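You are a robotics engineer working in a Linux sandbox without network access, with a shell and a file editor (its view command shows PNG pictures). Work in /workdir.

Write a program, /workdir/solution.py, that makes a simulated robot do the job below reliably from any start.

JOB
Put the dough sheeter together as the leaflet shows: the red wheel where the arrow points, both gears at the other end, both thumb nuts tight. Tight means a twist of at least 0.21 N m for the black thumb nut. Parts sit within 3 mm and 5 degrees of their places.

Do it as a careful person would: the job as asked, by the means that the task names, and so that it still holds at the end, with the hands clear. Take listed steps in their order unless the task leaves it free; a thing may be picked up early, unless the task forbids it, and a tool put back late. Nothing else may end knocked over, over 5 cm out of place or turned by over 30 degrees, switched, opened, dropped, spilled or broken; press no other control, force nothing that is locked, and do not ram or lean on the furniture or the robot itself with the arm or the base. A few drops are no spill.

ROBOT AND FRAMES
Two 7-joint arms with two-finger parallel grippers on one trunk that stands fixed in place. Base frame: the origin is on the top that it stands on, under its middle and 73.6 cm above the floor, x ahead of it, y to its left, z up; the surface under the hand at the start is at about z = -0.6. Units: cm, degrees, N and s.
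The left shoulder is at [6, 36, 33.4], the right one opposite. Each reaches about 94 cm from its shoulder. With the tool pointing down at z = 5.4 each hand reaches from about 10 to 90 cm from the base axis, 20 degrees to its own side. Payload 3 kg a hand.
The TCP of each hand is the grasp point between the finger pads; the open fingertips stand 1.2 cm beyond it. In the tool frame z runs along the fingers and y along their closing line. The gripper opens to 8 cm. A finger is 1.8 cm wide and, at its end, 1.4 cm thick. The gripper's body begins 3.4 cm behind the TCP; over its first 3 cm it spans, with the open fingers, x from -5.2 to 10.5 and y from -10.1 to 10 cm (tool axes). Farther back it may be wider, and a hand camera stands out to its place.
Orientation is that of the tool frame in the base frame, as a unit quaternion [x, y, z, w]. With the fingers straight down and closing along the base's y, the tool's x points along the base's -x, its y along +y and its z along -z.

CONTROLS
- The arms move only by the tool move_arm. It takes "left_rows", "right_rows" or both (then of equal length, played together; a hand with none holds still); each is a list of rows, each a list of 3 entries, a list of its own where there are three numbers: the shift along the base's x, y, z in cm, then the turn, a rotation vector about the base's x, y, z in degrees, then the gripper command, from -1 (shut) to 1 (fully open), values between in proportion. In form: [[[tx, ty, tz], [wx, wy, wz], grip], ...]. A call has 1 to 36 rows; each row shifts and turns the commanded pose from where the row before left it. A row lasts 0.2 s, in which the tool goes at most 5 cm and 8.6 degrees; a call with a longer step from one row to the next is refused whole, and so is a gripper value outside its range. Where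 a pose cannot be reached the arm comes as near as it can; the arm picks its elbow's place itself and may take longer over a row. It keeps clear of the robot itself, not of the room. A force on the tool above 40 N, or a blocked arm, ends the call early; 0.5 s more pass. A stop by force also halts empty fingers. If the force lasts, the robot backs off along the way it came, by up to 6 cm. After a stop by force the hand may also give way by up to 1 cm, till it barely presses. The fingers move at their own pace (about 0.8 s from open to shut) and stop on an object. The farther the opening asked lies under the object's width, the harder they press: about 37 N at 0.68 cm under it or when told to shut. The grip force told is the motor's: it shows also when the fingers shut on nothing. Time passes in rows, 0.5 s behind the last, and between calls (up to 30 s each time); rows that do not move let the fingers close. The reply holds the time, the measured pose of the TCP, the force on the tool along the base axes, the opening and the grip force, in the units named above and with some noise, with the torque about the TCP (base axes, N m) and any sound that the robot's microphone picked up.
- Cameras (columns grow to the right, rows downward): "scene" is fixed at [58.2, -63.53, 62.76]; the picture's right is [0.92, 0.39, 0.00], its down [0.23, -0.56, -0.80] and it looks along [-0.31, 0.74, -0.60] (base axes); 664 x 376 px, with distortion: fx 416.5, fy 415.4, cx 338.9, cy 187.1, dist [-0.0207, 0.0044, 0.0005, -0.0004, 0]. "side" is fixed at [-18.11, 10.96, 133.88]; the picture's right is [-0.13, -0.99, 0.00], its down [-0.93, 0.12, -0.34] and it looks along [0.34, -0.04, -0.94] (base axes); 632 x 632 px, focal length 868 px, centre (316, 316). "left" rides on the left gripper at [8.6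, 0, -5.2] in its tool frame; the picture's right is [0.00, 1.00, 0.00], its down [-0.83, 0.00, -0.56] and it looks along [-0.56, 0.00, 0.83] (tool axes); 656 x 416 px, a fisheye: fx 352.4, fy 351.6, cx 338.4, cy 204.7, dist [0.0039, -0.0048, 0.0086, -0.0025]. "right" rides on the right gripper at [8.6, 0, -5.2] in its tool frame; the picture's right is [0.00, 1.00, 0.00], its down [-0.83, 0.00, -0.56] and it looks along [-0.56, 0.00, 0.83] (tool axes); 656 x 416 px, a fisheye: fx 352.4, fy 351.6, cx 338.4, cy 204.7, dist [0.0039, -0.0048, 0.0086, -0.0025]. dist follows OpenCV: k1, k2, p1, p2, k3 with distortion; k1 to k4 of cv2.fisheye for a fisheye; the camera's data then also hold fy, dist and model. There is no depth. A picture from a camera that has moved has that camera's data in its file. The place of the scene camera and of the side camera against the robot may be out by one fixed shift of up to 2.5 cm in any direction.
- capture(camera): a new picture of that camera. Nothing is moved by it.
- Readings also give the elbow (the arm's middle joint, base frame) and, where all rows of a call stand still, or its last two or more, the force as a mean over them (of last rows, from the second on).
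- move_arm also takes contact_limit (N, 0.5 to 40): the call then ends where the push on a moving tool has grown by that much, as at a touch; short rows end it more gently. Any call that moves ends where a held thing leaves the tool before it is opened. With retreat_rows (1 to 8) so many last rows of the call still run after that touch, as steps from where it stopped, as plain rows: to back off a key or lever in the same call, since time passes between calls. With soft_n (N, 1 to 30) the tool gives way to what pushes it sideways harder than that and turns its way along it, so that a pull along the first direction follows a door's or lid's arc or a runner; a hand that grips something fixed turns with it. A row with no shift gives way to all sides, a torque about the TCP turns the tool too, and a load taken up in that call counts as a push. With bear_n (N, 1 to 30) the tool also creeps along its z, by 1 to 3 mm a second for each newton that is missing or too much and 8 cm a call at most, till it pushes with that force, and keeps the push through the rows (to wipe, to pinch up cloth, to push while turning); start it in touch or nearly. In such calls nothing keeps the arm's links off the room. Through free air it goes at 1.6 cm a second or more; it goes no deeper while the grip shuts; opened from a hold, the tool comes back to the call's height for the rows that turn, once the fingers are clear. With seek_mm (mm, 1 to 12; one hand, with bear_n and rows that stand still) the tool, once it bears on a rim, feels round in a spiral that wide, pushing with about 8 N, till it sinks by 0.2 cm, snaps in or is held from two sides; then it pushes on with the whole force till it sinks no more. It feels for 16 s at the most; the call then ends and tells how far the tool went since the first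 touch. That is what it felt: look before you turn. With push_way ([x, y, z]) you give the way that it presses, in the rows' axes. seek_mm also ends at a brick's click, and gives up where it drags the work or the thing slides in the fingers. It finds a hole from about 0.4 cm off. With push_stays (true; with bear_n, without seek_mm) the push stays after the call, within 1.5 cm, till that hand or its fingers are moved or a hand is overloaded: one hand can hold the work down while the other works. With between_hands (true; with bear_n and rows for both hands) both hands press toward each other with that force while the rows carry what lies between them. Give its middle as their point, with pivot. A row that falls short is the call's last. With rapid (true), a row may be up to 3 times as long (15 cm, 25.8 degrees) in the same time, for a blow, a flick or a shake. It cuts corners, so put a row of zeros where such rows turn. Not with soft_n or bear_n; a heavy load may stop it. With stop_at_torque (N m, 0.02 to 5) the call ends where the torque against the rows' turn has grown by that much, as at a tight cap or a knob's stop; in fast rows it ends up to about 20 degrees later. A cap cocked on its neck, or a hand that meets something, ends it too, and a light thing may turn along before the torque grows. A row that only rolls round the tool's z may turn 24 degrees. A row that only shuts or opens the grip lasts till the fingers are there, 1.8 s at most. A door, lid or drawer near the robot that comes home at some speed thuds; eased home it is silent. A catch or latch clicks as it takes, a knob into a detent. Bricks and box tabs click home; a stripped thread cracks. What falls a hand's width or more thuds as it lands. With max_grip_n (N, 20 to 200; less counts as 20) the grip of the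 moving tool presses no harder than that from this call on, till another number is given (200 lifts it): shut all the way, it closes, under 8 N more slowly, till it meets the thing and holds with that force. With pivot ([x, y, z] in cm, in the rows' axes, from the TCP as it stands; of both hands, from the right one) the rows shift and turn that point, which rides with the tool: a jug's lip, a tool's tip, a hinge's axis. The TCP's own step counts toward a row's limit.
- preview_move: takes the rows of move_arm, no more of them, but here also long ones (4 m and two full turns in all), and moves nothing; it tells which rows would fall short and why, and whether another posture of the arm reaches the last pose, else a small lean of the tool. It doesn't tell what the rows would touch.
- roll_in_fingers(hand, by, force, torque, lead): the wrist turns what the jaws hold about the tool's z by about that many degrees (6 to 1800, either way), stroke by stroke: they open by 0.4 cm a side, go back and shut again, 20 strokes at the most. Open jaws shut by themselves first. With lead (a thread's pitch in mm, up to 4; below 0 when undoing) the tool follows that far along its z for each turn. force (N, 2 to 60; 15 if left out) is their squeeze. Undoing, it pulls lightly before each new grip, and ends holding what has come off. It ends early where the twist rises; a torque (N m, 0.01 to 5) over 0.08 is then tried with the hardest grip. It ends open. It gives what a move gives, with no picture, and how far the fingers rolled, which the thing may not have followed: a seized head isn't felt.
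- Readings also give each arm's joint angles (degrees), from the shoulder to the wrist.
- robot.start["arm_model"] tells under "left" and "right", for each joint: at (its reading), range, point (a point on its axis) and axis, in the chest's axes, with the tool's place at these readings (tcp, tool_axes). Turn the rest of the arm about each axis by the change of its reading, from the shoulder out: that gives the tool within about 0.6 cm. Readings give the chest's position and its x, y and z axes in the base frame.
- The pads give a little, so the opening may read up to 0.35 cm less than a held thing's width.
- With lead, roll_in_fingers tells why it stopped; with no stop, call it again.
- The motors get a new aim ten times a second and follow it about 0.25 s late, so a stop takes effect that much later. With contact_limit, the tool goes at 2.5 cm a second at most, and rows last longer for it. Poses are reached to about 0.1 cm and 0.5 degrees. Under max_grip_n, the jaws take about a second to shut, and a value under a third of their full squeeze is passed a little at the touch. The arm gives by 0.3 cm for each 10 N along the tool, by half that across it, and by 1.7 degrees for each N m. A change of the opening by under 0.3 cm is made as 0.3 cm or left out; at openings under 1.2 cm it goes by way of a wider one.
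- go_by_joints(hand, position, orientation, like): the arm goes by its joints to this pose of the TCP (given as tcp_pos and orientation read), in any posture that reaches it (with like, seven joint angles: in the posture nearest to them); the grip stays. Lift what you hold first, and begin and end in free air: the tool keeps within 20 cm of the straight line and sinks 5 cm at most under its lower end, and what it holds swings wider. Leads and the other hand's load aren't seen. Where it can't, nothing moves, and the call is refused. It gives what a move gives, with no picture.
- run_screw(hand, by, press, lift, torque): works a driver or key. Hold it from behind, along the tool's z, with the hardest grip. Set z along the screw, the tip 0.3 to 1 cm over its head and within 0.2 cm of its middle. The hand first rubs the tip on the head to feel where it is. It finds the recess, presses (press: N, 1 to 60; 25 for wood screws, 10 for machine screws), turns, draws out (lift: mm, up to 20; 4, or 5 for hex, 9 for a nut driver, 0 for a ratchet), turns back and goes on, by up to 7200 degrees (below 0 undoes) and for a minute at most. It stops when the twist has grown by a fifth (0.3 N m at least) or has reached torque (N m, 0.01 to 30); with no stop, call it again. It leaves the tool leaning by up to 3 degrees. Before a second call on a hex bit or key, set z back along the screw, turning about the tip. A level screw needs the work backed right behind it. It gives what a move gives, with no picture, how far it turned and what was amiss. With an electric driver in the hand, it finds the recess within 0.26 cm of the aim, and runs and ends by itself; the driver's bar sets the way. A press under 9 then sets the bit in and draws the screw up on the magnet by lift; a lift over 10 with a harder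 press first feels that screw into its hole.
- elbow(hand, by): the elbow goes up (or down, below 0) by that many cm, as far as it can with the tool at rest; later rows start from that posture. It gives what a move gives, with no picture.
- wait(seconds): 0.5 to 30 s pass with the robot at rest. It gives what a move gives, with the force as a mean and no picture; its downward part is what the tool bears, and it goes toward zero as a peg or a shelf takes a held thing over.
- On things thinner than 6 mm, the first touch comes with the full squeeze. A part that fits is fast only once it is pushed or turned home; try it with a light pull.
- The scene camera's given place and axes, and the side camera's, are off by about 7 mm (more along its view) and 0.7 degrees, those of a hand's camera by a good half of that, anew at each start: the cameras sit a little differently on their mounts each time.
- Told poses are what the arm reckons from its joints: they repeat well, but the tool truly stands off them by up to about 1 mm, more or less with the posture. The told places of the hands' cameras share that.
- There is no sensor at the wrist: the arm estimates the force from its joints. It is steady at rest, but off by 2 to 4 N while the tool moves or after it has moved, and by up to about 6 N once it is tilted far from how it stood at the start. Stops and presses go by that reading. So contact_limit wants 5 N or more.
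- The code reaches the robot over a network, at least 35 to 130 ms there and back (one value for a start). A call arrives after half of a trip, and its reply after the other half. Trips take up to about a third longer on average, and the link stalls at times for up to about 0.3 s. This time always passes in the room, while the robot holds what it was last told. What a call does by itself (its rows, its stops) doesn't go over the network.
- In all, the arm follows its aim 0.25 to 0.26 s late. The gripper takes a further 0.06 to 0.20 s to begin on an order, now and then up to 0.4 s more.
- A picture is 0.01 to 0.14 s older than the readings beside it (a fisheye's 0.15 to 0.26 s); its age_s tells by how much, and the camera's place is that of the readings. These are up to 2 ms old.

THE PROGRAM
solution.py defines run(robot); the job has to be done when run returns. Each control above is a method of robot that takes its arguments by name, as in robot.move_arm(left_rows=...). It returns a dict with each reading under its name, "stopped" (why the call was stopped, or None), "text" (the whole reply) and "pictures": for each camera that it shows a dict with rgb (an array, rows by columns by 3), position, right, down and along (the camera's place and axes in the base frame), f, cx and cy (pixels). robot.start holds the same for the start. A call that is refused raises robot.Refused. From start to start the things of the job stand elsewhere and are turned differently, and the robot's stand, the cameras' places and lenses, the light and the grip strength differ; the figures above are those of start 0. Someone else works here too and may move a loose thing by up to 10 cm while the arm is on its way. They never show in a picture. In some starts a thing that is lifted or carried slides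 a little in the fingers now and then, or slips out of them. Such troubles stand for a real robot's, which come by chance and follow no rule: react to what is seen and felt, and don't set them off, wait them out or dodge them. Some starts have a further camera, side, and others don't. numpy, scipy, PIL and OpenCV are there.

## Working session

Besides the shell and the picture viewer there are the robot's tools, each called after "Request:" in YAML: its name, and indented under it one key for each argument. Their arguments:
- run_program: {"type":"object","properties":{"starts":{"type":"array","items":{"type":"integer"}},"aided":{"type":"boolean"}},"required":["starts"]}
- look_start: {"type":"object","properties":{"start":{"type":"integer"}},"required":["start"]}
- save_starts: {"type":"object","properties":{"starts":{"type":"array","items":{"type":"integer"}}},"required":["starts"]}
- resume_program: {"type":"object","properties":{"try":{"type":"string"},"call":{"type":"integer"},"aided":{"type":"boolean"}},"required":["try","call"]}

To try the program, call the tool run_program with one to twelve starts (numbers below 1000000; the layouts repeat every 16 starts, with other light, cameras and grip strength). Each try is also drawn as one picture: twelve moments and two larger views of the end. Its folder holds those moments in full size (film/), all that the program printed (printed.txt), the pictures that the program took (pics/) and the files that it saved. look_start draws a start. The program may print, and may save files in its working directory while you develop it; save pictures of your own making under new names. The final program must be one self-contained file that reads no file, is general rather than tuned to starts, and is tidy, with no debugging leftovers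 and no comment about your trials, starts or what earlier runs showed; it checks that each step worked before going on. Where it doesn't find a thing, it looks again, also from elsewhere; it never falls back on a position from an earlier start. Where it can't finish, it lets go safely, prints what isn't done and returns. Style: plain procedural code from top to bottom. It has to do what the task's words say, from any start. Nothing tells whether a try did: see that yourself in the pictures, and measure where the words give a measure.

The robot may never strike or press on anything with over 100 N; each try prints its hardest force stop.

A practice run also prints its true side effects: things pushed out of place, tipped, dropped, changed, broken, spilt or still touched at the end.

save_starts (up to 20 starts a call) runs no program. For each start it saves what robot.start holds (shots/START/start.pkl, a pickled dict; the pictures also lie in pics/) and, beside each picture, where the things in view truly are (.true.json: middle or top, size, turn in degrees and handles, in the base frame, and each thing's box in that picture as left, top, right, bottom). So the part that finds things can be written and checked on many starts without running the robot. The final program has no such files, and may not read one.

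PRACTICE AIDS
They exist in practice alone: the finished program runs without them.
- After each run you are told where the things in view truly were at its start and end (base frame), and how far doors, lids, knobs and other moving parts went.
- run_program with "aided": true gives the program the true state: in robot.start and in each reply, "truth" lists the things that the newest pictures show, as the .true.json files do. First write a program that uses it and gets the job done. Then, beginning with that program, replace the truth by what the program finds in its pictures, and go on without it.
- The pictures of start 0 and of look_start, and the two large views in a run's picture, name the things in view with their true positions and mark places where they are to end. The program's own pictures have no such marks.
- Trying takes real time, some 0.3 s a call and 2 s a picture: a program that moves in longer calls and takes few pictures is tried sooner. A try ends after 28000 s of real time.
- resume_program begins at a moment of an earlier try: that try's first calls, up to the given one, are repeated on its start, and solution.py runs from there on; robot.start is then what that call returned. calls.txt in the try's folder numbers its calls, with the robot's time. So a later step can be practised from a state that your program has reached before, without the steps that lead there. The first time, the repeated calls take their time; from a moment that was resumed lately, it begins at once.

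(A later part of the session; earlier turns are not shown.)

```bash
cd /workdir && cat dbg.py off.py rs.py build.sh lg.sh sv.py
```

```text
import sys as _sys, pickle as _pickle, time as _time, os as _os
np.set_printoptions(precision=2, suppress=True, linewidth=200)
_T0 = _time.time()
RESUME = None
_LAST = {}


def debug(*words):
    with open('log.txt', 'a') as out:
        print('[%4.0f %4.0f]' % (_time.time() - _T0, _time.process_time()), *words, file=out)


def keep_view(job, view, picture):
    job['count'] = job.get('count', 0) + 1
    view['name'] = 'v%03d' % job['count']
    small = dict(picture)
    small['rgb'] = cv2.imencode('.png', picture['rgb'])[1]
    _pickle.dump((small, view['hand'], job['told mounts'][view['hand']], view['opening'], job['reply']['clock'],
                  {h: joints_now(job, h) for h in HANDS}), open(view['name'] + '.pkl', 'wb'))
    _pickle.dump(_state(job), open('s' + view['name'][1:] + '.pkl', 'wb'))


def _state(job):
    state = {k: v for k, v in job.items() if k not in ('robot', 'views', 'frame views', 'body gauge', 'finger gauge', 'grips', 'reply', 'hand points', 'robot points')}
    state['reply'] = {k: v for k, v in job['reply'].items() if k != 'pictures'}
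    return state


def checkpoint(job):
    job['mark'] = job.get('mark', 0) + 1
    job['reply'] = job['robot'].wait(seconds=0.5)
    debug('== checkpoint', job['mark'], 'step', sum(t['placed'] for t in job['things']), 'clock', job['reply']['clock'], 'held', bool(job['held']))
    _pickle.dump(_state(job), open('c%02d.pkl' % job['mark'], 'wb'))


_begin, _learn, _stock, _arrow, _clear = begin, learn_the_room, take_stock, follow_the_arrow, clear_the_frame


def begin(robot):
    if RESUME is None:
        return _begin(robot)
    job = {'tried': [], 'vain': [], 'done': 0, **_pickle.loads(RESUME)}
    for thing in job['things']:
        thing.setdefault('tries', 0)
        if thing['kind'] in MODELS:
            thing['model'] = MODELS[thing['kind']]
    if 'step' in job:
        job['done'] = job.pop('step')
    job.update({'robot': robot, 'views': [], 'hand points': group_points(HAND_BODY, 2.2), 'robot points': group_points(ROBOT_FIXED + KEEP_CLEAR, 1.0),
                'body gauge': make_gauge(HAND_BODY, (-6.3, 0, -20.1), (12.1, 11.6, -2.2)),
                'finger gauge': make_gauge([(pose(), finger_solids(0)[3:])], (-2.2, -1.2, -4.5), (2.3, 3.8, 2.4))})
    job['grips'] = {kind: make_grips(job, kind) for kind in KINDS}
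    return job


def learn_the_room(job):
    RESUME or _learn(job)


def take_stock(job):
    RESUME or _stock(job)


def follow_the_arrow(job):
    RESUME or _arrow(job)


def clear_the_frame(job):
    any(t['placed'] for t in job['things']) or _clear(job)


def debug_move(job, hand, through, aim):
    if not through:
        now, r = tool_now(job, hand), job['reply']
        debug('  !', _sys._getframe(3).f_code.co_name, _sys._getframe(2).f_code.co_name, hand, (r['stopped'] or 'short')[:110], now[:3, 3], 'off', now[:3, 3] - aim[:3, 3], round(angle_between(now, aim), 1), 'F', r[hand + '_wrist_force'], 'w', r[hand + '_gripper_width'])
    for line in job['reply']['text'].split('\n'):
        if 'sound' in line or 'heard' in line or 'thud' in line or 'crack' in line:
            debug('  sound:', line[:150])


_run = run


def run(robot):
    _run(robot)
    robot.capture(camera='scene')
"""Offline helpers: exec all of src, load saved views."""
import glob,os,sys,time,pickle
exec(''.join(open(f).read() for f in sorted(glob.glob('/workdir/src/*.py'))))
np.set_printoptions(precision=2,suppress=True,linewidth=200)
from tr import truth
def debug(*w): print(*w)
def keep_view(job,view,p): view['name']='x'
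def load_view(f):
    small,hand,mount,opening,clock,joints=pickle.load(open(f,'rb')); p=dict(small); p['rgb']=cv2.imdecode(p['rgb'],1)
    v=make_view(p,hand,mount,opening); v['name']=os.path.basename(f)[:-4]; v['told']=mount; v['joints']=joints; v['clock']=clock; return v
def load_run(d): return [load_view(f) for f in sorted(glob.glob(d+'/v*.pkl'))]
def survey(s): return load_run('/workdir/runs/%03d_start%d'%(7 if s<12 else 8,s))
def offjob(views):
    m={v['hand']:v['told'] for v in views}
    return {'views':views,'mounts':dict(m),'told mounts':m,'things':[],'held':None}
def bgr(rgb,gamma=0.8): return (255*(np.clip(rgb[:,:,::-1],0,255)/255.)**gamma).astype(np.uint8)
def grid(ims,cols,out,scale=1):
    ims=[i if i.ndim==3 else cv2.cvtColor(i,cv2.COLOR_GRAY2BGR) for i in ims]
    while len(ims)%cols: ims.append(ims[0]*0)
    M=np.vstack([np.hstack(ims[k:k+cols]) for k in range(0,len(ims),cols)])
    if scale!=1: M=cv2.resize(M,None,fx=scale,fy=scale,interpolation=cv2.INTER_AREA if scale<1 else cv2.INTER_CUBIC)
    cv2.imwrite(out,M)
def label(im,t):
    im=np.ascontiguousarray(im); cv2.putText(im,str(t),(3,14),0,0.5,(0,255,255),1); return im
def overlay(job,view,things,sc=1,crop=None,colour=(255,0,255),focus=0):
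    im=cv2.resize(bgr(view['rgb'],0.7),None,fx=sc,fy=sc,interpolation=cv2.INTER_CUBIC); back=inverse(camera_of(job,view))
    for t in things:
        e=visible_edges(view,t['model'],back@t['pose'],t['scale'],[])
        for p in e['pixels']: cv2.circle(im,tuple(np.round((p+0.5)*sc-0.5).astype(int)),1 if sc>1.5 else 0,colour,-1)
    if crop:
        c=project(view['lens'],apply(back,things[focus]['pose'][:3,3]))*sc
        im=cv2.getRectSubPix(im,crop,tuple(map(float,np.round(np.clip(c,-500,4000)))))
    return label(im,view.get('name',''))
def roomjob(s):
    V=survey(s); job=offjob(V); job.update(pickle.load(open('/workdir/rooms.pkl','rb'))[s]); return job
def mosaic(job,V,h,things,cell=0.125,box=(0,70,-55,65)):
    G=np.stack(np.meshgrid(np.arange(box[0],box[1],cell),np.arange(box[2],box[3],cell),indexing='ij'),-1)
    cells=np.dstack([G,np.full(G.shape[:2],h)]); tot=0; W=1e-9
    for v in V:
        p=apply(inverse(camera_of(job,v)),cells); span=np.linalg.norm(p,axis=-1); px=project(v['lens'],p)
        w=sample(clear_pixels(job,v,things),px)*((camera_of(job,v)[2,3]-h)/span)**12*(40/span)**2
        im=sample(v['rgb'],px).astype(np.float32); tot=tot+im*w[...,None]; W=W+w
    return (tot/W[...,None])[::-1,::-1]
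NAMES={'wheel roller':'wheel roller','plain roller':'plain roller','bridge':'green bridge','plate':'white feed plate','block':'brass block','nut':'black thumb nut'}
def centre_of(t):
    p=model_points(t['model']); c=(p.min(0)+p.max(0))/2
    if t['kind']=='wheel roller': c[0]=(12.3-9.55)/2
    return apply(t['pose'],c*t['scale'])
def versus(t,T):
    c=centre_of(t); m=min([x for x in T if x['name']==NAMES[t['kind']]],key=lambda x:np.linalg.norm(c-x['centre']))
    per={'wheel roller':360,'plain roller':360}.get(t['kind'],180)
    dy=(heading(t['pose'][:3,0])-m['yaw']+per/2)%per-per/2
    tilt=np.degrees(np.arccos(np.clip(t['pose'][2,2],-1,1))) if 'roller' not in t['kind'] else np.degrees(np.arcsin(t['pose'][2,0]))
    return c-m['centre'],(0 if t['kind']=='nut' else dy),tilt,m['tilt']
def fresh(t):
    if t['kind'] in MODELS: t['model']=MODELS[t['kind']]
    elif t['model']['solids'].shape[1]==8: t['model']=model(np.c_[t['model']['solids'],np.zeros(len(t['model']['solids']))],t['model']['spacing'])
def fulljob(f):
    job=pickle.load(open(f,'rb'))
    for t in job['things']: fresh(t)
    job.update({'views': [], 'hand points': group_points(HAND_BODY, 2.2), 'robot points': group_points(ROBOT_FIXED + KEEP_CLEAR, 1.0),
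                'body gauge': make_gauge(HAND_BODY, (-6.3, 0, -20.1), (12.1, 11.6, -2.2)),
                'finger gauge': make_gauge([(pose(), finger_solids(0)[3:])], (-2.2, -1.2, -4.5), (2.3, 3.8, 2.4))})
    job['grips'] = {kind: make_grips(job, kind) for kind in KINDS}
    return job
def debug_move(*a): pass
"""rs.py run mark [extra.py]: builds solution.py to resume at a checkpoint; prints the call number."""
import sys,pickle,glob,base64,zlib,subprocess,re
r=sys.argv[1]; d=glob.glob('/workdir/runs/%s*'%r)[0]
j=pickle.load(open('%s/c%02d.pkl'%(d,int(sys.argv[2])),'rb'))
for t in j['things']: t['model']={k:v for k,v in t['model'].items() if k in('solids','spacing')}
for t in j['things']:
    import numpy as np
    if t['model']['solids'].shape[1]==8: t['model']['solids']=np.c_[t['model']['solids'],np.zeros(len(t['model']['solids']))]
clock=j['reply']['clock']
calls=[l.split() for l in open(d+'/calls.txt') if re.match(r'\d+ [\d.]+ s wait',l)]
c=min(calls,key=lambda c:abs(float(c[1])-clock))
open('/workdir/v/resume.py','w').write('\n\nimport base64 as _b, zlib as _z\nRESUME = _z.decompress(_b.b64decode(%r))\n'%base64.b64encode(zlib.compress(pickle.dumps(j))))
subprocess.run(['/workdir/build.sh','v/resume.py']+sys.argv[3:])
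print('try',d.split('/')[-1],'call',c[0],'clock',clock,c[1])
#!/bin/bash
# build.sh [extra files]: src/*.py + dbg.py + extras -> solution.py
cd /workdir; cat src/*.py dbg.py "$@" > solution.py; python3 -m py_compile solution.py && echo built $(wc -l < solution.py)
#!/bin/bash
# lg.sh run [pattern]: short log
sed 's/stopped in row//; s/the force on the tool changed by as much as was asked; the commanded pose now[^[]*/CL /; s/; the commanded pose is now the measured one//' /workdir/runs/$1/log.txt | grep -vE "  neighbour" | awk '{k=$0; sub(/^\[[^]]*\] */,"",k); split(k,w," "); n=(w[1]==p)?n+1:1; p=w[1]; if(!(p=="cramped" && n>2)) print}' | grep -E "${2:-.}" | cut -c1-${3:-200}
"""sv.py run view... : overlays of the job's things on saved views"""
exec(open('/workdir/off.py').read())
def state(d,n):
    job=pickle.load(open('%s/s%03d.pkl'%(d,n),'rb'))
    for t in job['things']:
        fresh(t)
    return job
def rundir(r): return glob.glob('/workdir/runs/%s*'%r)[0] if '_' not in r else '/workdir/runs/'+r
if __name__=='__main__':
    d=rundir(sys.argv[1]); ims=[]; plain='-p' in sys.argv
    for n in [int(a) for a in sys.argv[2:] if a[0]!='-']:
        v=load_view('%s/v%03d.pkl'%(d,n)); job=state(d,n)
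        ims.append(overlay(job,v,[] if plain else [t for t in job['things'] if t['kind'] in KINDS]))
    grid(ims,2 if len(ims)<7 else 3,'/workdir/v/a.png')
```

```bash
cd /workdir && cp -r src src_ctx6 && cat t31.py; for s in 0 7 10 11 14 8 9 12; do echo "== $s"; grep -h refused runs/020_start$s/log.txt | sed 's/^\[[^]]*\]//' | cut -c1-260 | sort | uniq -c | sort -rn | head -8; done
```

```text
exec(open('/workdir/off.py').read())
import re
job=fulljob('runs/020_start7/c05.pkl')
trunk=cKDTree(group_points([(pose(),ROBOT_FIXED[0][1][:2]),ROBOT_FIXED[1]],0.7))
feet=cKDTree(group_points([(pose(),ROBOT_FIXED[0][1][4:])]+KEEP_CLEAR,0.7))
HP=np.r_[group_points(HAND_BODY,1),surface_points(finger_solids(8),1)]
def gaps(hand,q,qo=PARKED):
    arm=job['arms'][hand]; m=sphere_middles(arm,*link_motions(arm,np.array([q])))[0]; r=arm['radius']; l=arm['link']; T=tool_at(arm,q); hp=apply(T,HP)
    o=job['arms'][OTHER[hand]]; mo=sphere_middles(o,*link_motions(o,np.array([qo])))[0]
    return np.r_[T[:3,3], trunk.query(hp)[0].min(), (trunk.query(m)[0]-r)[l>0].min(), feet.query(hp)[0].min(), (feet.query(m)[0]-r)[l>2].min(), (cdist(hp,mo)-r).min(), (cdist(m,mo)-r-r[:,None]).min(), (cdist(hp,m[l<=3])-r[l<=3]).min(), (cdist(hp,m[l==4])-r[l==4]).min()]
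if __name__=='__main__':
  print('tcp | trunk hand,arm | feet hand,arm | other hand,arm | own, forearm')
  seen=set()
  for f in sorted(glob.glob('runs/0[12][08]_*/log.txt')):
    for line in open(f):
        m=re.search(r'refused (\w+) \[(.*?)\]',line)
        if m:
            q=np.array(m[2].split(),float); k=(m[1],*np.round(q/12))
            if k not in seen: seen.add(k); print(f[9:16],m[1][0],gaps(m[1],q).round(1),q.round(0))
  A=[]
  for f in glob.glob('runs/020_start*/v*.pkl'):
    _,hand,_,_,_,J=pickle.load(open(f,'rb')); A.append(gaps(hand,J[hand],J[OTHER[hand]]))
  A=np.array(A); print(len(A)); print(np.sort(A[:,3:],0)[[0,2,5,10,20]].round(1))
== 0
      1  refused right [ 34.06  25.66  40.   136.85 114.16  26.93  17.39] it found no way there; nothing moved
      1  refused right [ 33.84  25.42  40.   137.15 114.47  27.11  16.63] it found no way there; nothing moved
== 7
      1  refused right [ 87.94   3.53   0.   132.48  26.46  32.02 115.23] it found no way there; nothing moved
      1  refused right [ 87.93   3.53   0.   132.45  26.46  32.06 115.16] it found no way there; nothing moved
      1  refused right [ 87.93   3.53   0.   132.44  26.47  32.1  115.08] it found no way there; nothing moved
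      1  refused right [ 87.86   4.64   0.   129.23  10.86  39.34 -51.46] it found no way there; nothing moved
      1  refused right [ 87.86   4.62   0.   129.11  10.92  39.55 -52.01] it found no way there; nothing moved
      1  refused right [ 87.82  -0.28  -0.54 130.67  23.22  37.33 118.6 ] it found no way there; nothing moved
      1  refused right [ 87.82   4.63   0.   128.93  10.86  39.7  -51.82] it found no way there; nothing moved
      1  refused right [ 87.24  -3.39  -0.45 128.14  20.91  42.81 119.  ] it found no way there; nothing moved
== 10
      1  refused right [ 54.7   30.94 -20.   136.91  58.85 -17.13  -9.5 ] it found no way there; nothing moved
      1  refused right [ 53.41  28.88 -20.   134.44  71.35 -10.64 -31.96] it found no way there; nothing moved
      1  refused right [  77.89    6.05    0.    136.03  -41.24   11.67 -125.86] it found no way there; nothing moved
      1  refused right [  77.83    5.99    0.    136.19  -40.9    11.39 -126.59] it found no way there; nothing moved
      1  refused right [  77.82    6.11    0.    136.06  -41.11   11.48 -126.24] it found no way there; nothing moved
== 11
      1  refused left [  22.57    5.47    6.88  138.08  -61.73   14.39 -191.29] it found no way there; nothing moved
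== 14
      1  refused right [ 84.67   7.09   0.   126.98   6.88  37.01 -29.7 ] it found no way there; nothing moved
      1  refused right [ 84.64   7.03   0.   127.11   6.9   36.95 -29.79] it found no way there; nothing moved
      1  refused right [ 84.62   6.94   0.   127.11   6.48  36.91 -27.87] it found no way there; nothing moved
      1  refused right [ 84.61   6.96   0.   127.23   6.68  36.82 -28.72] it found no way there; nothing moved
      1  refused right [ 84.61   6.93   0.   127.16   6.56  36.9  -28.23] it found no way there; nothing moved
      1  refused right [ 84.6    6.91   0.   127.14   6.54  36.92 -28.11] it found no way there; nothing moved
      1  refused right [ 84.59   6.84   0.   127.17   6.51  36.96 -28.  ] it found no way there; nothing moved
      1  refused right [ 84.58   6.96   0.   127.11   6.76  36.97 -29.15] it found no way there; nothing moved
== 8
      1  refused right [ 21.28   4.15  60.   131.33  -4.93  46.7   48.48] it found no way there; nothing moved
== 9
      1  refused left [ -35.43  -25.3    26.07  163.55   25.2    32.19 -209.  ] it found no way there; nothing moved
== 12
```

```bash
cd /workdir && ./lg.sh 020_start11 . 220 | head -90
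```

```text
[  75    8] near [35.6   1.57 -0.08] -92.83736623031399 0.9584985393093878 [array([ 0.31, -0.03,  1.03]), array([ 0.6 , -0.35,  0.73])]
[ 137   19] candidate wheel roller [  6.53 -18.19   2.79] 0.36 4
[ 167   26] candidate plain roller [ 22.6  -17.01   4.48] 0.29 6
[ 185   33] candidate bridge [44.59 12.59  0.34] 0.44 6
[ 188   36] candidate plate [48.73 -4.36 -0.05] 0.58 1
[ 188   36] candidate plate [55.56 28.09 -0.36] 0.36 1
[ 194   42] candidate block [14.93 13.94  0.96] 0.45 2
[ 194   42] candidate block [19.97  9.26  0.94] 0.43 0
[ 194   42] candidate block [20.75 41.34  0.67] 0.41 2
[ 203   50] candidate nut [42.22 33.48  1.38] 0.54 13
[ 203   50] candidate nut [27.43 21.64  1.73] 0.43 6
[ 203   50] candidate nut [  4.06 -58.5    1.46] 0.28 89
[ 203   50] candidate nut [ 8.28 26.76  0.8 ] 0.26 33
[ 203   50] candidate nut [11.17 41.88  1.26] 0.25 78
[ 228   53] inspect plate ['v021', 'v022'] 0.54 [55.57 27.93 -0.16] [ 0.01 -0.16  0.2 ] [-0.  0.  1.]
[ 256   56] candidate block [20.73 30.18  0.75] 0.42 3
[ 256   56] arrow -1 0.74 0.85
[ 256   56] arrow -1 0.74 0.85
[ 256   56] arrow -1 0.72 0.85
[ 256   56] arrow 1 0.19 0.13
[ 256   56] arrow 1 0.07 -0.08
[ 256   56] arrow 1 0.06 -0.09
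[ 256   56] arrow 1 0.08 -0.13
[ 256   56] arrow 1 0.08 -0.08
[ 256   56] arrow -1 0.74 0.85
[ 256   56] arrow -1 0.74 0.85
[ 256   56] arrow -1 0.72 0.85
[ 256   56] arrow 1 0.19 0.13
[ 256   56] arrow 1 0.07 -0.08
[ 256   56] arrow 1 0.06 -0.09
[ 256   56] arrow 1 0.08 -0.13
[ 256   56] arrow 1 0.08 -0.08
[ 257   56] == checkpoint 1 step 0 clock 152.3 held False
[ 258   57] crowding [('bridge', array([44.59, 12.59,  0.34]))]
[ 270   58] inspect bridge ['v035', 'v036', 'v037'] 0.44 [44.7  12.46  0.66] [ 0.11 -0.13  0.32] [0.07 0.09 0.99]
[ 270   58] plan bridge left shift 8.7 tilt 7 [0.   0.   2.58] 8.0 7.5 0
[ 275   59] still there v038 0.44 1.0 [-0.11  0.03 -0.01] 0.1
[ 278   59] still there v039 0.35 1.0 [ 0.06 -0.02 -0.01] 0.1
[ 280   59] take left True [ 0.03 -0.03  0.03]
[ 282   59] closed 6.85 6.44 [-1.0, 1.5, -0.1] 31.8
[ 285   59] lifted 6.85 [-1.9, -0.7, -3.4] [-0.06, -0.34, -0.07]
[ 286   59] seat v040 0.51 [-0.11 -0.    0.24] [-0.39 -0.58 -0.31]
[ 301   59] laid [58.   39.   -0.08] [-0.04 -0.02 -0.24]
[ 303   59] == checkpoint 2 step 0 clock 209.3 held False
[ 304   60] crowding []
[ 305   60] == checkpoint 3 step 0 clock 211.7 held False
[ 311   62] no route left [ 68.7   2.7  14.3 134.3  -1.5  43.4 -65.8] [   6.21  -72.06  100.    122.88   33.     46.24 -158.78]
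[ 313   64] no route left [ 68.7   2.7  14.3 134.3  -1.5  43.4 -65.8] [ -4.68 -72.36 100.   104.46  28.34  84.32 -26.72]
[ 315   66] no route left [ 68.7   2.7  14.3 134.3  -1.5  43.4 -65.8] [  0.6  -72.28 100.   110.2   34.02  79.42   6.78]
[ 317   68] no route left [ 68.7   2.7  14.3 134.3  -1.5  43.4 -65.8] [147.65  62.01 -60.    77.53  23.84  99.5   39.9 ]
[ 319   69] no route left [ 68.7   2.7  14.3 134.3  -1.5  43.4 -65.8] [-14.91 -68.01 100.    98.49  46.16  87.71  50.98]
[ 320   71] no route left [ 68.7   2.7  14.3 134.3  -1.5  43.4 -65.8] [   1.85  -76.78  100.    114.71   41.4    54.37 -196.08]
[ 322   73] no route left [ 68.7   2.7  14.3 134.3  -1.5  43.4 -65.8] [139.02  38.35 -20.   101.71 -42.91  86.94 -40.28]
[ 324   75] no route left [ 68.7   2.7  14.3 134.3  -1.5  43.4 -65.8] [141.2   26.23 -20.   119.95 -57.8   72.49 -56.24]
[ 327   78] no route left [ 68.7   2.7  14.3 134.3  -1.5  43.4 -65.8] [146.18  54.68 -40.    83.29 -20.9   90.69 -70.4 ]
[ 331   80] no route left [ 68.7   2.7  14.3 134.3  -1.5  43.4 -65.8] [151.74  38.09 -40.   106.32 -32.89  69.37 -87.11]
[ 334   82] no route left [ 68.7   2.7  14.3 134.3  -1.5  43.4 -65.8] [155.22  34.32 -40.   111.36 -27.5   76.44 -10.91]
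[ 336   84] no route left [ 68.7   2.7  14.3 134.3  -1.5  43.4 -65.8] [  5.29 -80.47 100.   111.58  24.78  75.31 -49.49]
[ 338   86] no route left [ 68.7   2.7  14.3 134.3  -1.5  43.4 -65.8] [138.1   35.14 -20.   104.26 -29.94  84.99  28.26]
[ 342   88] no route left [ 68.7   2.7  14.3 134.3  -1.5  43.4 -65.8] [155.42  41.15 -40.   105.22 -18.67  80.5   20.13]
[ 347   91] no route left [ 68.7   2.7  14.3 134.3  -1.5  43.4 -65.8] [147.65  62.01 -60.    77.53  23.84  99.5   39.9 ]
[ 350   93] no route left [ 68.7   2.7  14.3 134.3  -1.5  43.4 -65.8] [141.24  75.72 -60.    55.35  18.94 116.41  15.42]
[ 354   95] no route left [ 68.7   2.7  14.3 134.3  -1.5  43.4 -65.8] [ 153.27   40.65  -40.    106.8   -34.54   63.48 -117.55]
[ 357   97] no route left [ 68.7   2.7  14.3 134.3  -1.5  43.4 -65.8] [   1.85  -76.78  100.    114.71   41.4    54.37 -196.08]
[ 374   98] inspect wheel roller ['v041', 'v042'] 0.4 [  6.36 -18.38   2.97] [-0.17 -0.19  0.18] [0.04 0.   1.  ]
[ 375   99] plan wheel roller left shift 9.6 tilt 27 [0.72 0.   0.  ] 5.8 12.0 0
[ 377  101] no route left [ 66.7  -3.3  22.1 144.6  55.8  25.7  67.5] [ 66.97  13.64  20.   136.37 -70.05  17.28 -53.11]
[ 380  101] == checkpoint 4 step 0 clock 258.5 held False
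[ 387  102] inspect wheel roller ['v043', 'v044'] 0.45 [  6.37 -18.38   3.03] [ 0.01 -0.    0.06] [0.04 0.   1.  ]
[ 388  104] plan wheel roller left shift 11.2 tilt 30 [1.44 0.   0.  ] 5.8 9.0 2.4
[ 398  105] still there v045 0.48 0.72 [ 0.05 -0.12  0.  ] 0.2
[ 402  105] still there v046 0.39 0.67 [-0.07  0.09 -0.02] 0.1
[ 406  105] take left True [-0.01  0.06  0.08]
[ 407  105] closed 3.87 3.83 [0.7, 1.6, 0.9] 32.1
[ 411  105] lifted 3.87 [-0.4, 1.5, -2.9] [-0.13, -0.19, -0.03]
[ 412  105] seat v047 0.48 [-0.11  0.02  0.  ] [0.   0.14 0.01]
[ 413  105] refused left [  22.57    5.47    6.88  138.08  -61.73   14.39 -191.29] it found no way there; nothing moved
[ 420  105]   ! creep glide left  11 (left hand): CL [  5.13 -17.71   3.17] off [0.05 0.03 0.4 ] 0.2 F [-1.7, 2.3, -5.0] w 3.87
[ 420  105] laid [  6.36 -18.41   3.02] [0.05 0.03 0.1 ]
[ 423  105] == checkpoint 5 step 0 clock 314.9 held False
[ 436  108] no route left [ 66.3  19.4   0.4 118.7  56.2  60.6  99.9] [   6.16  -69.45  100.    120.55   28.42   47.91 -155.3 ]
[ 438  110] no route left [ 66.3  19.4   0.4 118.7  56.2  60.6  99.9] [   1.67  -74.82  100.    112.21   38.     55.95 -193.31]
[ 440  112] no route left [ 66.3  19.4   0.4 118.7  56.2  60.6  99.9] [ 70.09  53.84  60.    86.13 -73.08 109.09 -82.33]
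[ 443  115] no route left [ 66.3  19.4   0.4 118.7  56.2  60.6  99.9] [ 155.95   54.74  -60.     91.61    2.24   74.89 -120.02]
[ 446  117] no route left [ 66.3  19.4   0.4 118.7  56.2  60.6  99.9] [147.04  62.84 -60.    73.21  24.59 102.7   41.19]
[ 448  120] no route left [ 66.3  19.4   0.4 118.7  56.2  60.6  99.9] [152.53  78.25 -80.    71.37  42.9  110.64  31.48]
[ 450  121] no route left [ 66.3  19.4   0.4 118.7  56.2  60.6  99.9] [ -5.08 -71.62 100.   101.2   27.43  86.96 -25.25]
[ 452  123] no route left [ 66.3  19.4   0.4 118.7  56.2  60.6  99.9] [ -9.57 -62.36 100.   103.27  33.87  86.83  -3.21]
[ 454  125] no route left [ 66.3  19.4   0.4 118.7  56.2  60.6  99.9] [  0.25 -71.24 100.   107.14  32.67  81.71   8.6 ]
[ 456  127] no route left [ 66.3  19.4   0.4 118.7  56.2  60.6  99.9] [ -5.3  -66.03 100.   107.48  22.06  71.18 -94.98]
```

```bash
cd /workdir && ls runs/020_start11 | grep -v pkl; ls shots/11/pics; python3 -c "
import cv2,numpy as np,glob
ims=[cv2.imread(glob.glob('shots/%d/pics/*scene.png'%s)[0]) for s in (11,7,0,14)]
ims=[cv2.resize(i,(830,470)) for i in ims]
cv2.imwrite('v/a.png',np.vstack([np.hstack(ims[:2]),np.hstack(ims[2:])]))"; ./lg.sh 020_start11 . 220 | grep -v "no route" | tail -30; cat runs/020_start11/printed.txt
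```

```text
calls.txt
film
film.png
log.txt
pics
printed.txt
solution.py
000_left.json
000_left.png
000_left.true.json
000_right.json
000_right.png
000_right.true.json
000_scene.json
000_scene.png
000_scene.true.json
000_side.json
000_side.png
000_side.true.json
[ 588  210] == checkpoint 7 step 0 clock 418.5 held False
[ 597  211] inspect wheel roller ['v053', 'v054'] 0.37 [  5.05 -21.29   3.2 ] [-0.03 -0.02  0.27] [0.05 0.   1.  ]
[ 609  222] no plan wheel roller
[ 614  222] == checkpoint 8 step 0 clock 442.3 held False
[ 633  231] inspect wheel roller ['v055', 'v056'] 0.47 [  5.15 -21.25   3.01] [ 0.09  0.04 -0.18] [0.03 0.   1.  ]
[ 645  242] no plan wheel roller
[ 650  242] == checkpoint 9 step 0 clock 471.7 held False
[ 671  254] inspect wheel roller ['v057', 'v058'] 0.5 [  5.07 -21.15   3.09] [-0.07  0.1   0.08] [0.04 0.   1.  ]
[ 685  266] no plan wheel roller
[ 690  266] == checkpoint 10 step 0 clock 501.6 held False
[ 703  271] inspect wheel roller ['v059', 'v060'] 0.48 [  5.09 -21.25   3.06] [ 0.02 -0.1  -0.02] [0.03 0.   1.  ]
[ 716  283] no plan wheel roller
[ 721  283] == checkpoint 11 step 0 clock 527.5 held False
[ 726  284] inspect wheel roller ['v061', 'v062'] 0.42 [  5.04 -21.28   3.18] [-0.05 -0.03  0.11] [0.03 0.   1.  ]
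[ 740  295] no plan wheel roller
[ 745  295] == checkpoint 12 step 0 clock 547.4 held False
[ 762  302] inspect wheel roller ['v063', 'v064'] 0.47 [  5.08 -21.25   3.06] [ 0.04  0.02 -0.12] [0.03 0.   1.  ]
[ 777  313] no plan wheel roller
[ 781  313] == checkpoint 13 step 0 clock 577.8 held False
[ 786  314] inspect wheel roller ['v065', 'v066'] 0.48 [  5.05 -21.21   3.12] [-0.03  0.04  0.06] [0.04 0.   1.  ]
[ 800  325] no plan wheel roller
[ 805  325] == checkpoint 14 step 0 clock 597.2 held False
[ 818  330] inspect wheel roller ['v067', 'v068'] 0.45 [  5.04 -21.25   2.99] [-0.01 -0.04 -0.12] [0.03 0.   1.  ]
[ 830  342] no plan wheel roller
[ 835  342] == checkpoint 15 step 0 clock 621.8 held False
[ 853  351] inspect wheel roller ['v069', 'v070'] 0.48 [  5.04 -21.22   3.06] [-0.    0.03  0.06] [0.04 0.   1.  ]
[ 865  363] no plan wheel roller
[ 870  363] == checkpoint 16 step 0 clock 649.2 held False
[ 885  370] inspect wheel roller ['v071', 'v072'] 0.48 [  5.1  -21.24   3.06] [ 0.06 -0.02  0.  ] [0.03 0.   1.  ]
[ 898  382] no plan wheel roller
Stopped: the wheel roller could not be fitted.
Not done: wheel roller, lower block, lower block, plain roller, upper block, upper block, bridge, thumb nut, thumb nut, feed plate, feed plate.
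```

View /workdir/v/a.png

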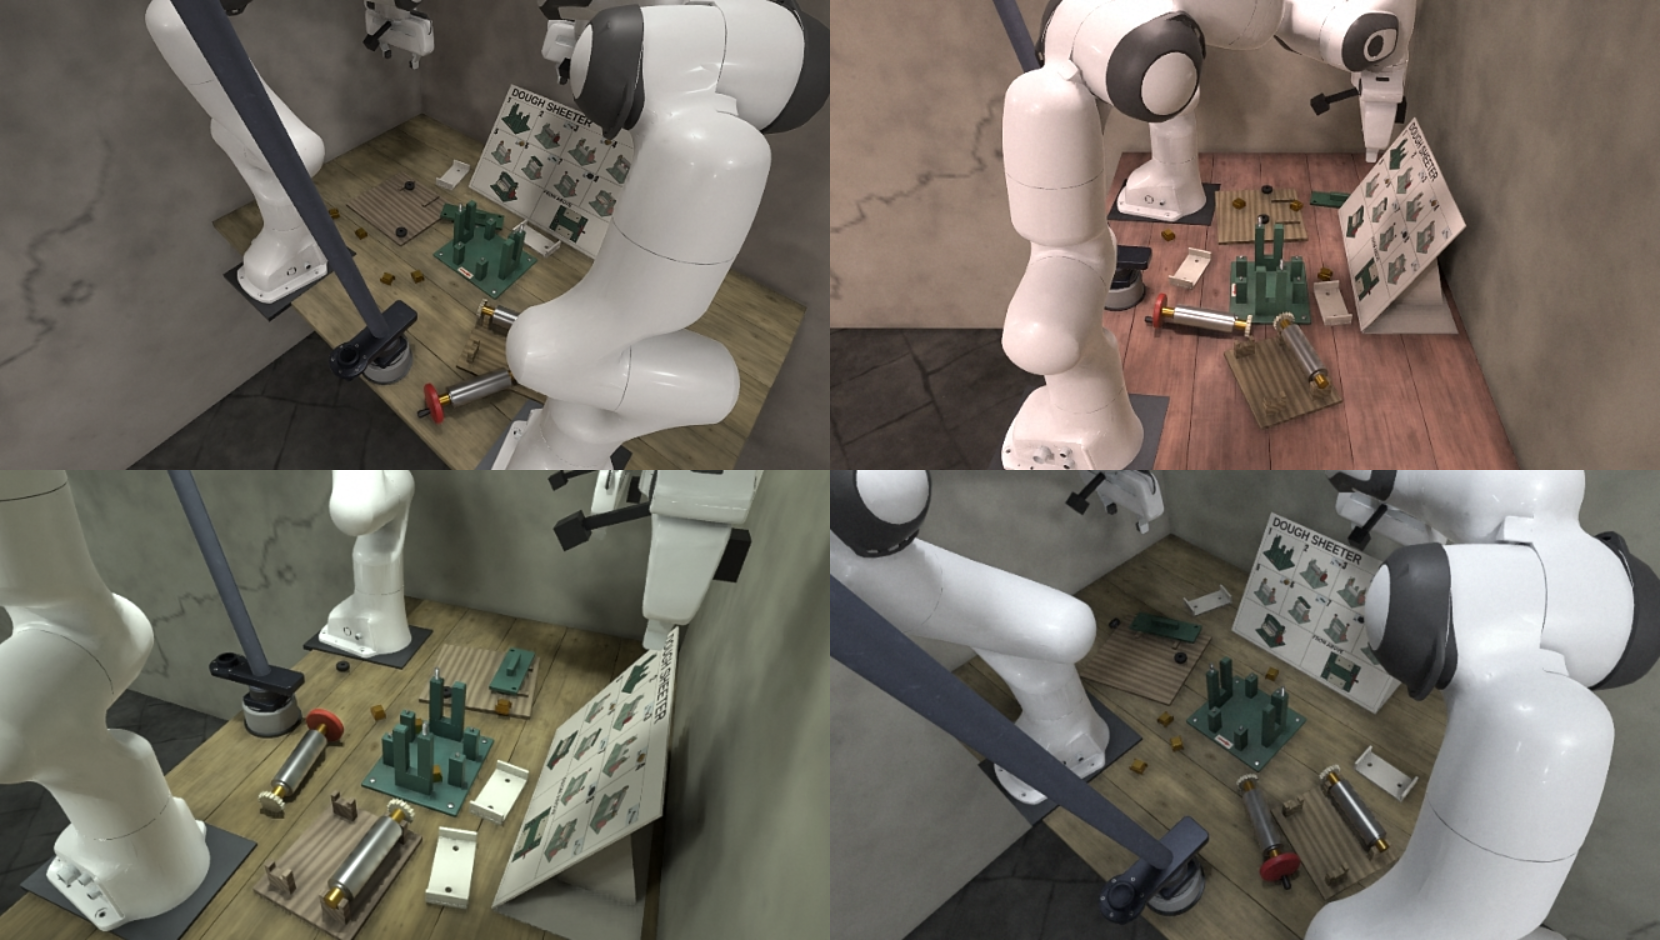

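```bash
cd /workdir && export OMP_NUM_THREADS=1 && python3 t31.py; grep -B3 -A2 -i refus runs/020_start11/calls.txt | cut -c1-250 | head -30; head -20 runs/020_start11/calls.txt | cut -c1-250
```

```text
tcp | trunk hand,arm | feet hand,arm | other hand,arm | own, forearm
start1/ l [ 16.3 -15.8  25.   17.8   8.8   8.9  22.5   0.1   8.2  18.5  -1.2] [  78.    4.    0.  126.    5.   54. -134.]
start0/ r [14.3 14.6  9.1  1.2  8.  10.4 20.3 13.1 16.2 17.7 -1.2] [ 34.  26.  40. 137. 114.  27.  17.]
start10 r [ 57.  -19.    9.5  39.   22.7  31.   19.9  51.5  35.9  15.4  -1.2] [ 53.  29. -20. 134.  71. -11. -32.]
start10 r [ 56.9 -18.4   9.2  38.6  22.1  29.8  18.8  51.2  35.3  14.8  -1.2] [ 55.  31. -20. 137.  59. -17. -10.]
start10 r [15.3 21.1 23.4 14.3  6.1  4.9 19.6 -1.5  6.4 16.9 -1.2] [  78.    6.    0.  136.  -41.   11. -127.]
start10 r [15.3 21.2 23.4 14.3  6.1  4.8 19.5 -1.6  6.3 16.9 -1.2] [  78.    6.    0.  136.  -41.   11. -126.]
start10 r [15.3 21.2 23.4 14.3  6.1  4.9 19.6 -1.6  6.3 16.9 -1.2] [  78.    6.    0.  136.  -41.   12. -126.]
start11 l [52.5  6.2 21.2 32.9 24.6 31.  24.8 40.2 39.2 17.  -1.2] [  23.    5.    7.  138.  -62.   14. -191.]
start14 l [52.5 55.6  9.9 58.6 29.6 30.5 27.5 80.7 46.4 17.8 -1.2] [ 20.  23. -40. 135.  31.  30. 105.]
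start14 l [45.  36.5 15.9 44.5 26.6 21.1 28.7 61.6 47.4 17.2 -1.2] [ 78.   6. -79. 143.  11.  57.  61.]
start14 r [10.7 21.1 23.9 12.6  4.3  6.6 19.9 -0.7  3.4 18.1 -1.2] [ 85.   7.   0. 127.   7.  37. -30.]
start14 r [14.6 18.7 13.2 12.5 11.4  3.7 10.9  2.5  2.8 18.4 -1.2] [ 78.  22.   0. 120.  19.  49. -31.]
start7/ r [ 6.9 19.5 24.   8.9  3.   5.5 20.1 -0.4  3.4 18.1 -1.2] [ 28.  10.  60. 129.  -3.  39. -42.]
start7/ r [ 6.9 19.5 24.2  8.9  2.2  5.7 20.3 -0.3  3.6 18.2 -1.2] [ 68.   5.  20. 129.   8.  39. -50.]
start7/ r [ 6.5 20.  28.5  9.2  3.1  9.6 24.2 -1.2  7.3 18.1 -1.2] [ 88.  -0.  -1. 131.  23.  37. 119.]
start7/ r [ 7.  19.5 24.2  9.   3.   5.7 20.3 -0.4  3.6 18.1 -1.2] [ 28.   9.  60. 129.  -2.  39. -42.]
start7/ r [ 6.9 19.5 24.2  8.9  2.   5.7 20.3 -0.3  3.6 18.2 -1.2] [ 88.   5.   0. 129.  11.  39. -51.]
start7/ r [ 6.4 20.  32.4  9.7  3.6 13.4 27.9 -0.3 10.  18.3 -1.2] [ 87.  -3.  -0. 128.  21.  43. 119.]
start8/ r [14.1 15.1 23.6 10.2  5.7  7.9 21.3 -0.5  6.7 18.4 -1.2] [ 21.   4.  60. 131.  -5.  47.  48.]
start9/ l [42.7 44.2 22.  47.1 18.7 22.9 21.8 64.5 42.  17.9 -1.2] [ -35.  -25.   26.  164.   25.   32. -209.]
1571
[[ 0.5  1.8  0.1  2.5  0.5  1.6  6.4 -1.2]
 [ 0.9  1.8  0.5  4.3  1.4  1.6  7.6 -1.2]
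 [ 1.8  1.9  0.8  5.3  1.9  1.7  8.7 -1.2]
 [ 2.2  2.   1.9  6.4  2.3  1.8  9.9 -1.2]
 [ 2.7  2.4  2.5  7.4  2.7  3.3 11.3 -1.2]]
1 4.4 s go_by_joints
2 7.1 s go_by_joints
3 7.2 s capture
4 9.1 s go_by_joints
5 9.2 s capture
6 10.6 s go_by_joints
7 10.7 s capture
8 12.0 s go_by_joints
9 12.1 s capture
10 14.3 s go_by_joints
11 14.4 s capture
12 15.6 s go_by_joints
13 15.6 s capture
14 17.8 s go_by_joints
15 20.2 s go_by_joints
16 20.2 s capture
17 22.7 s go_by_joints
18 22.7 s capture
19 24.2 s go_by_joints
20 24.2 s capture
```

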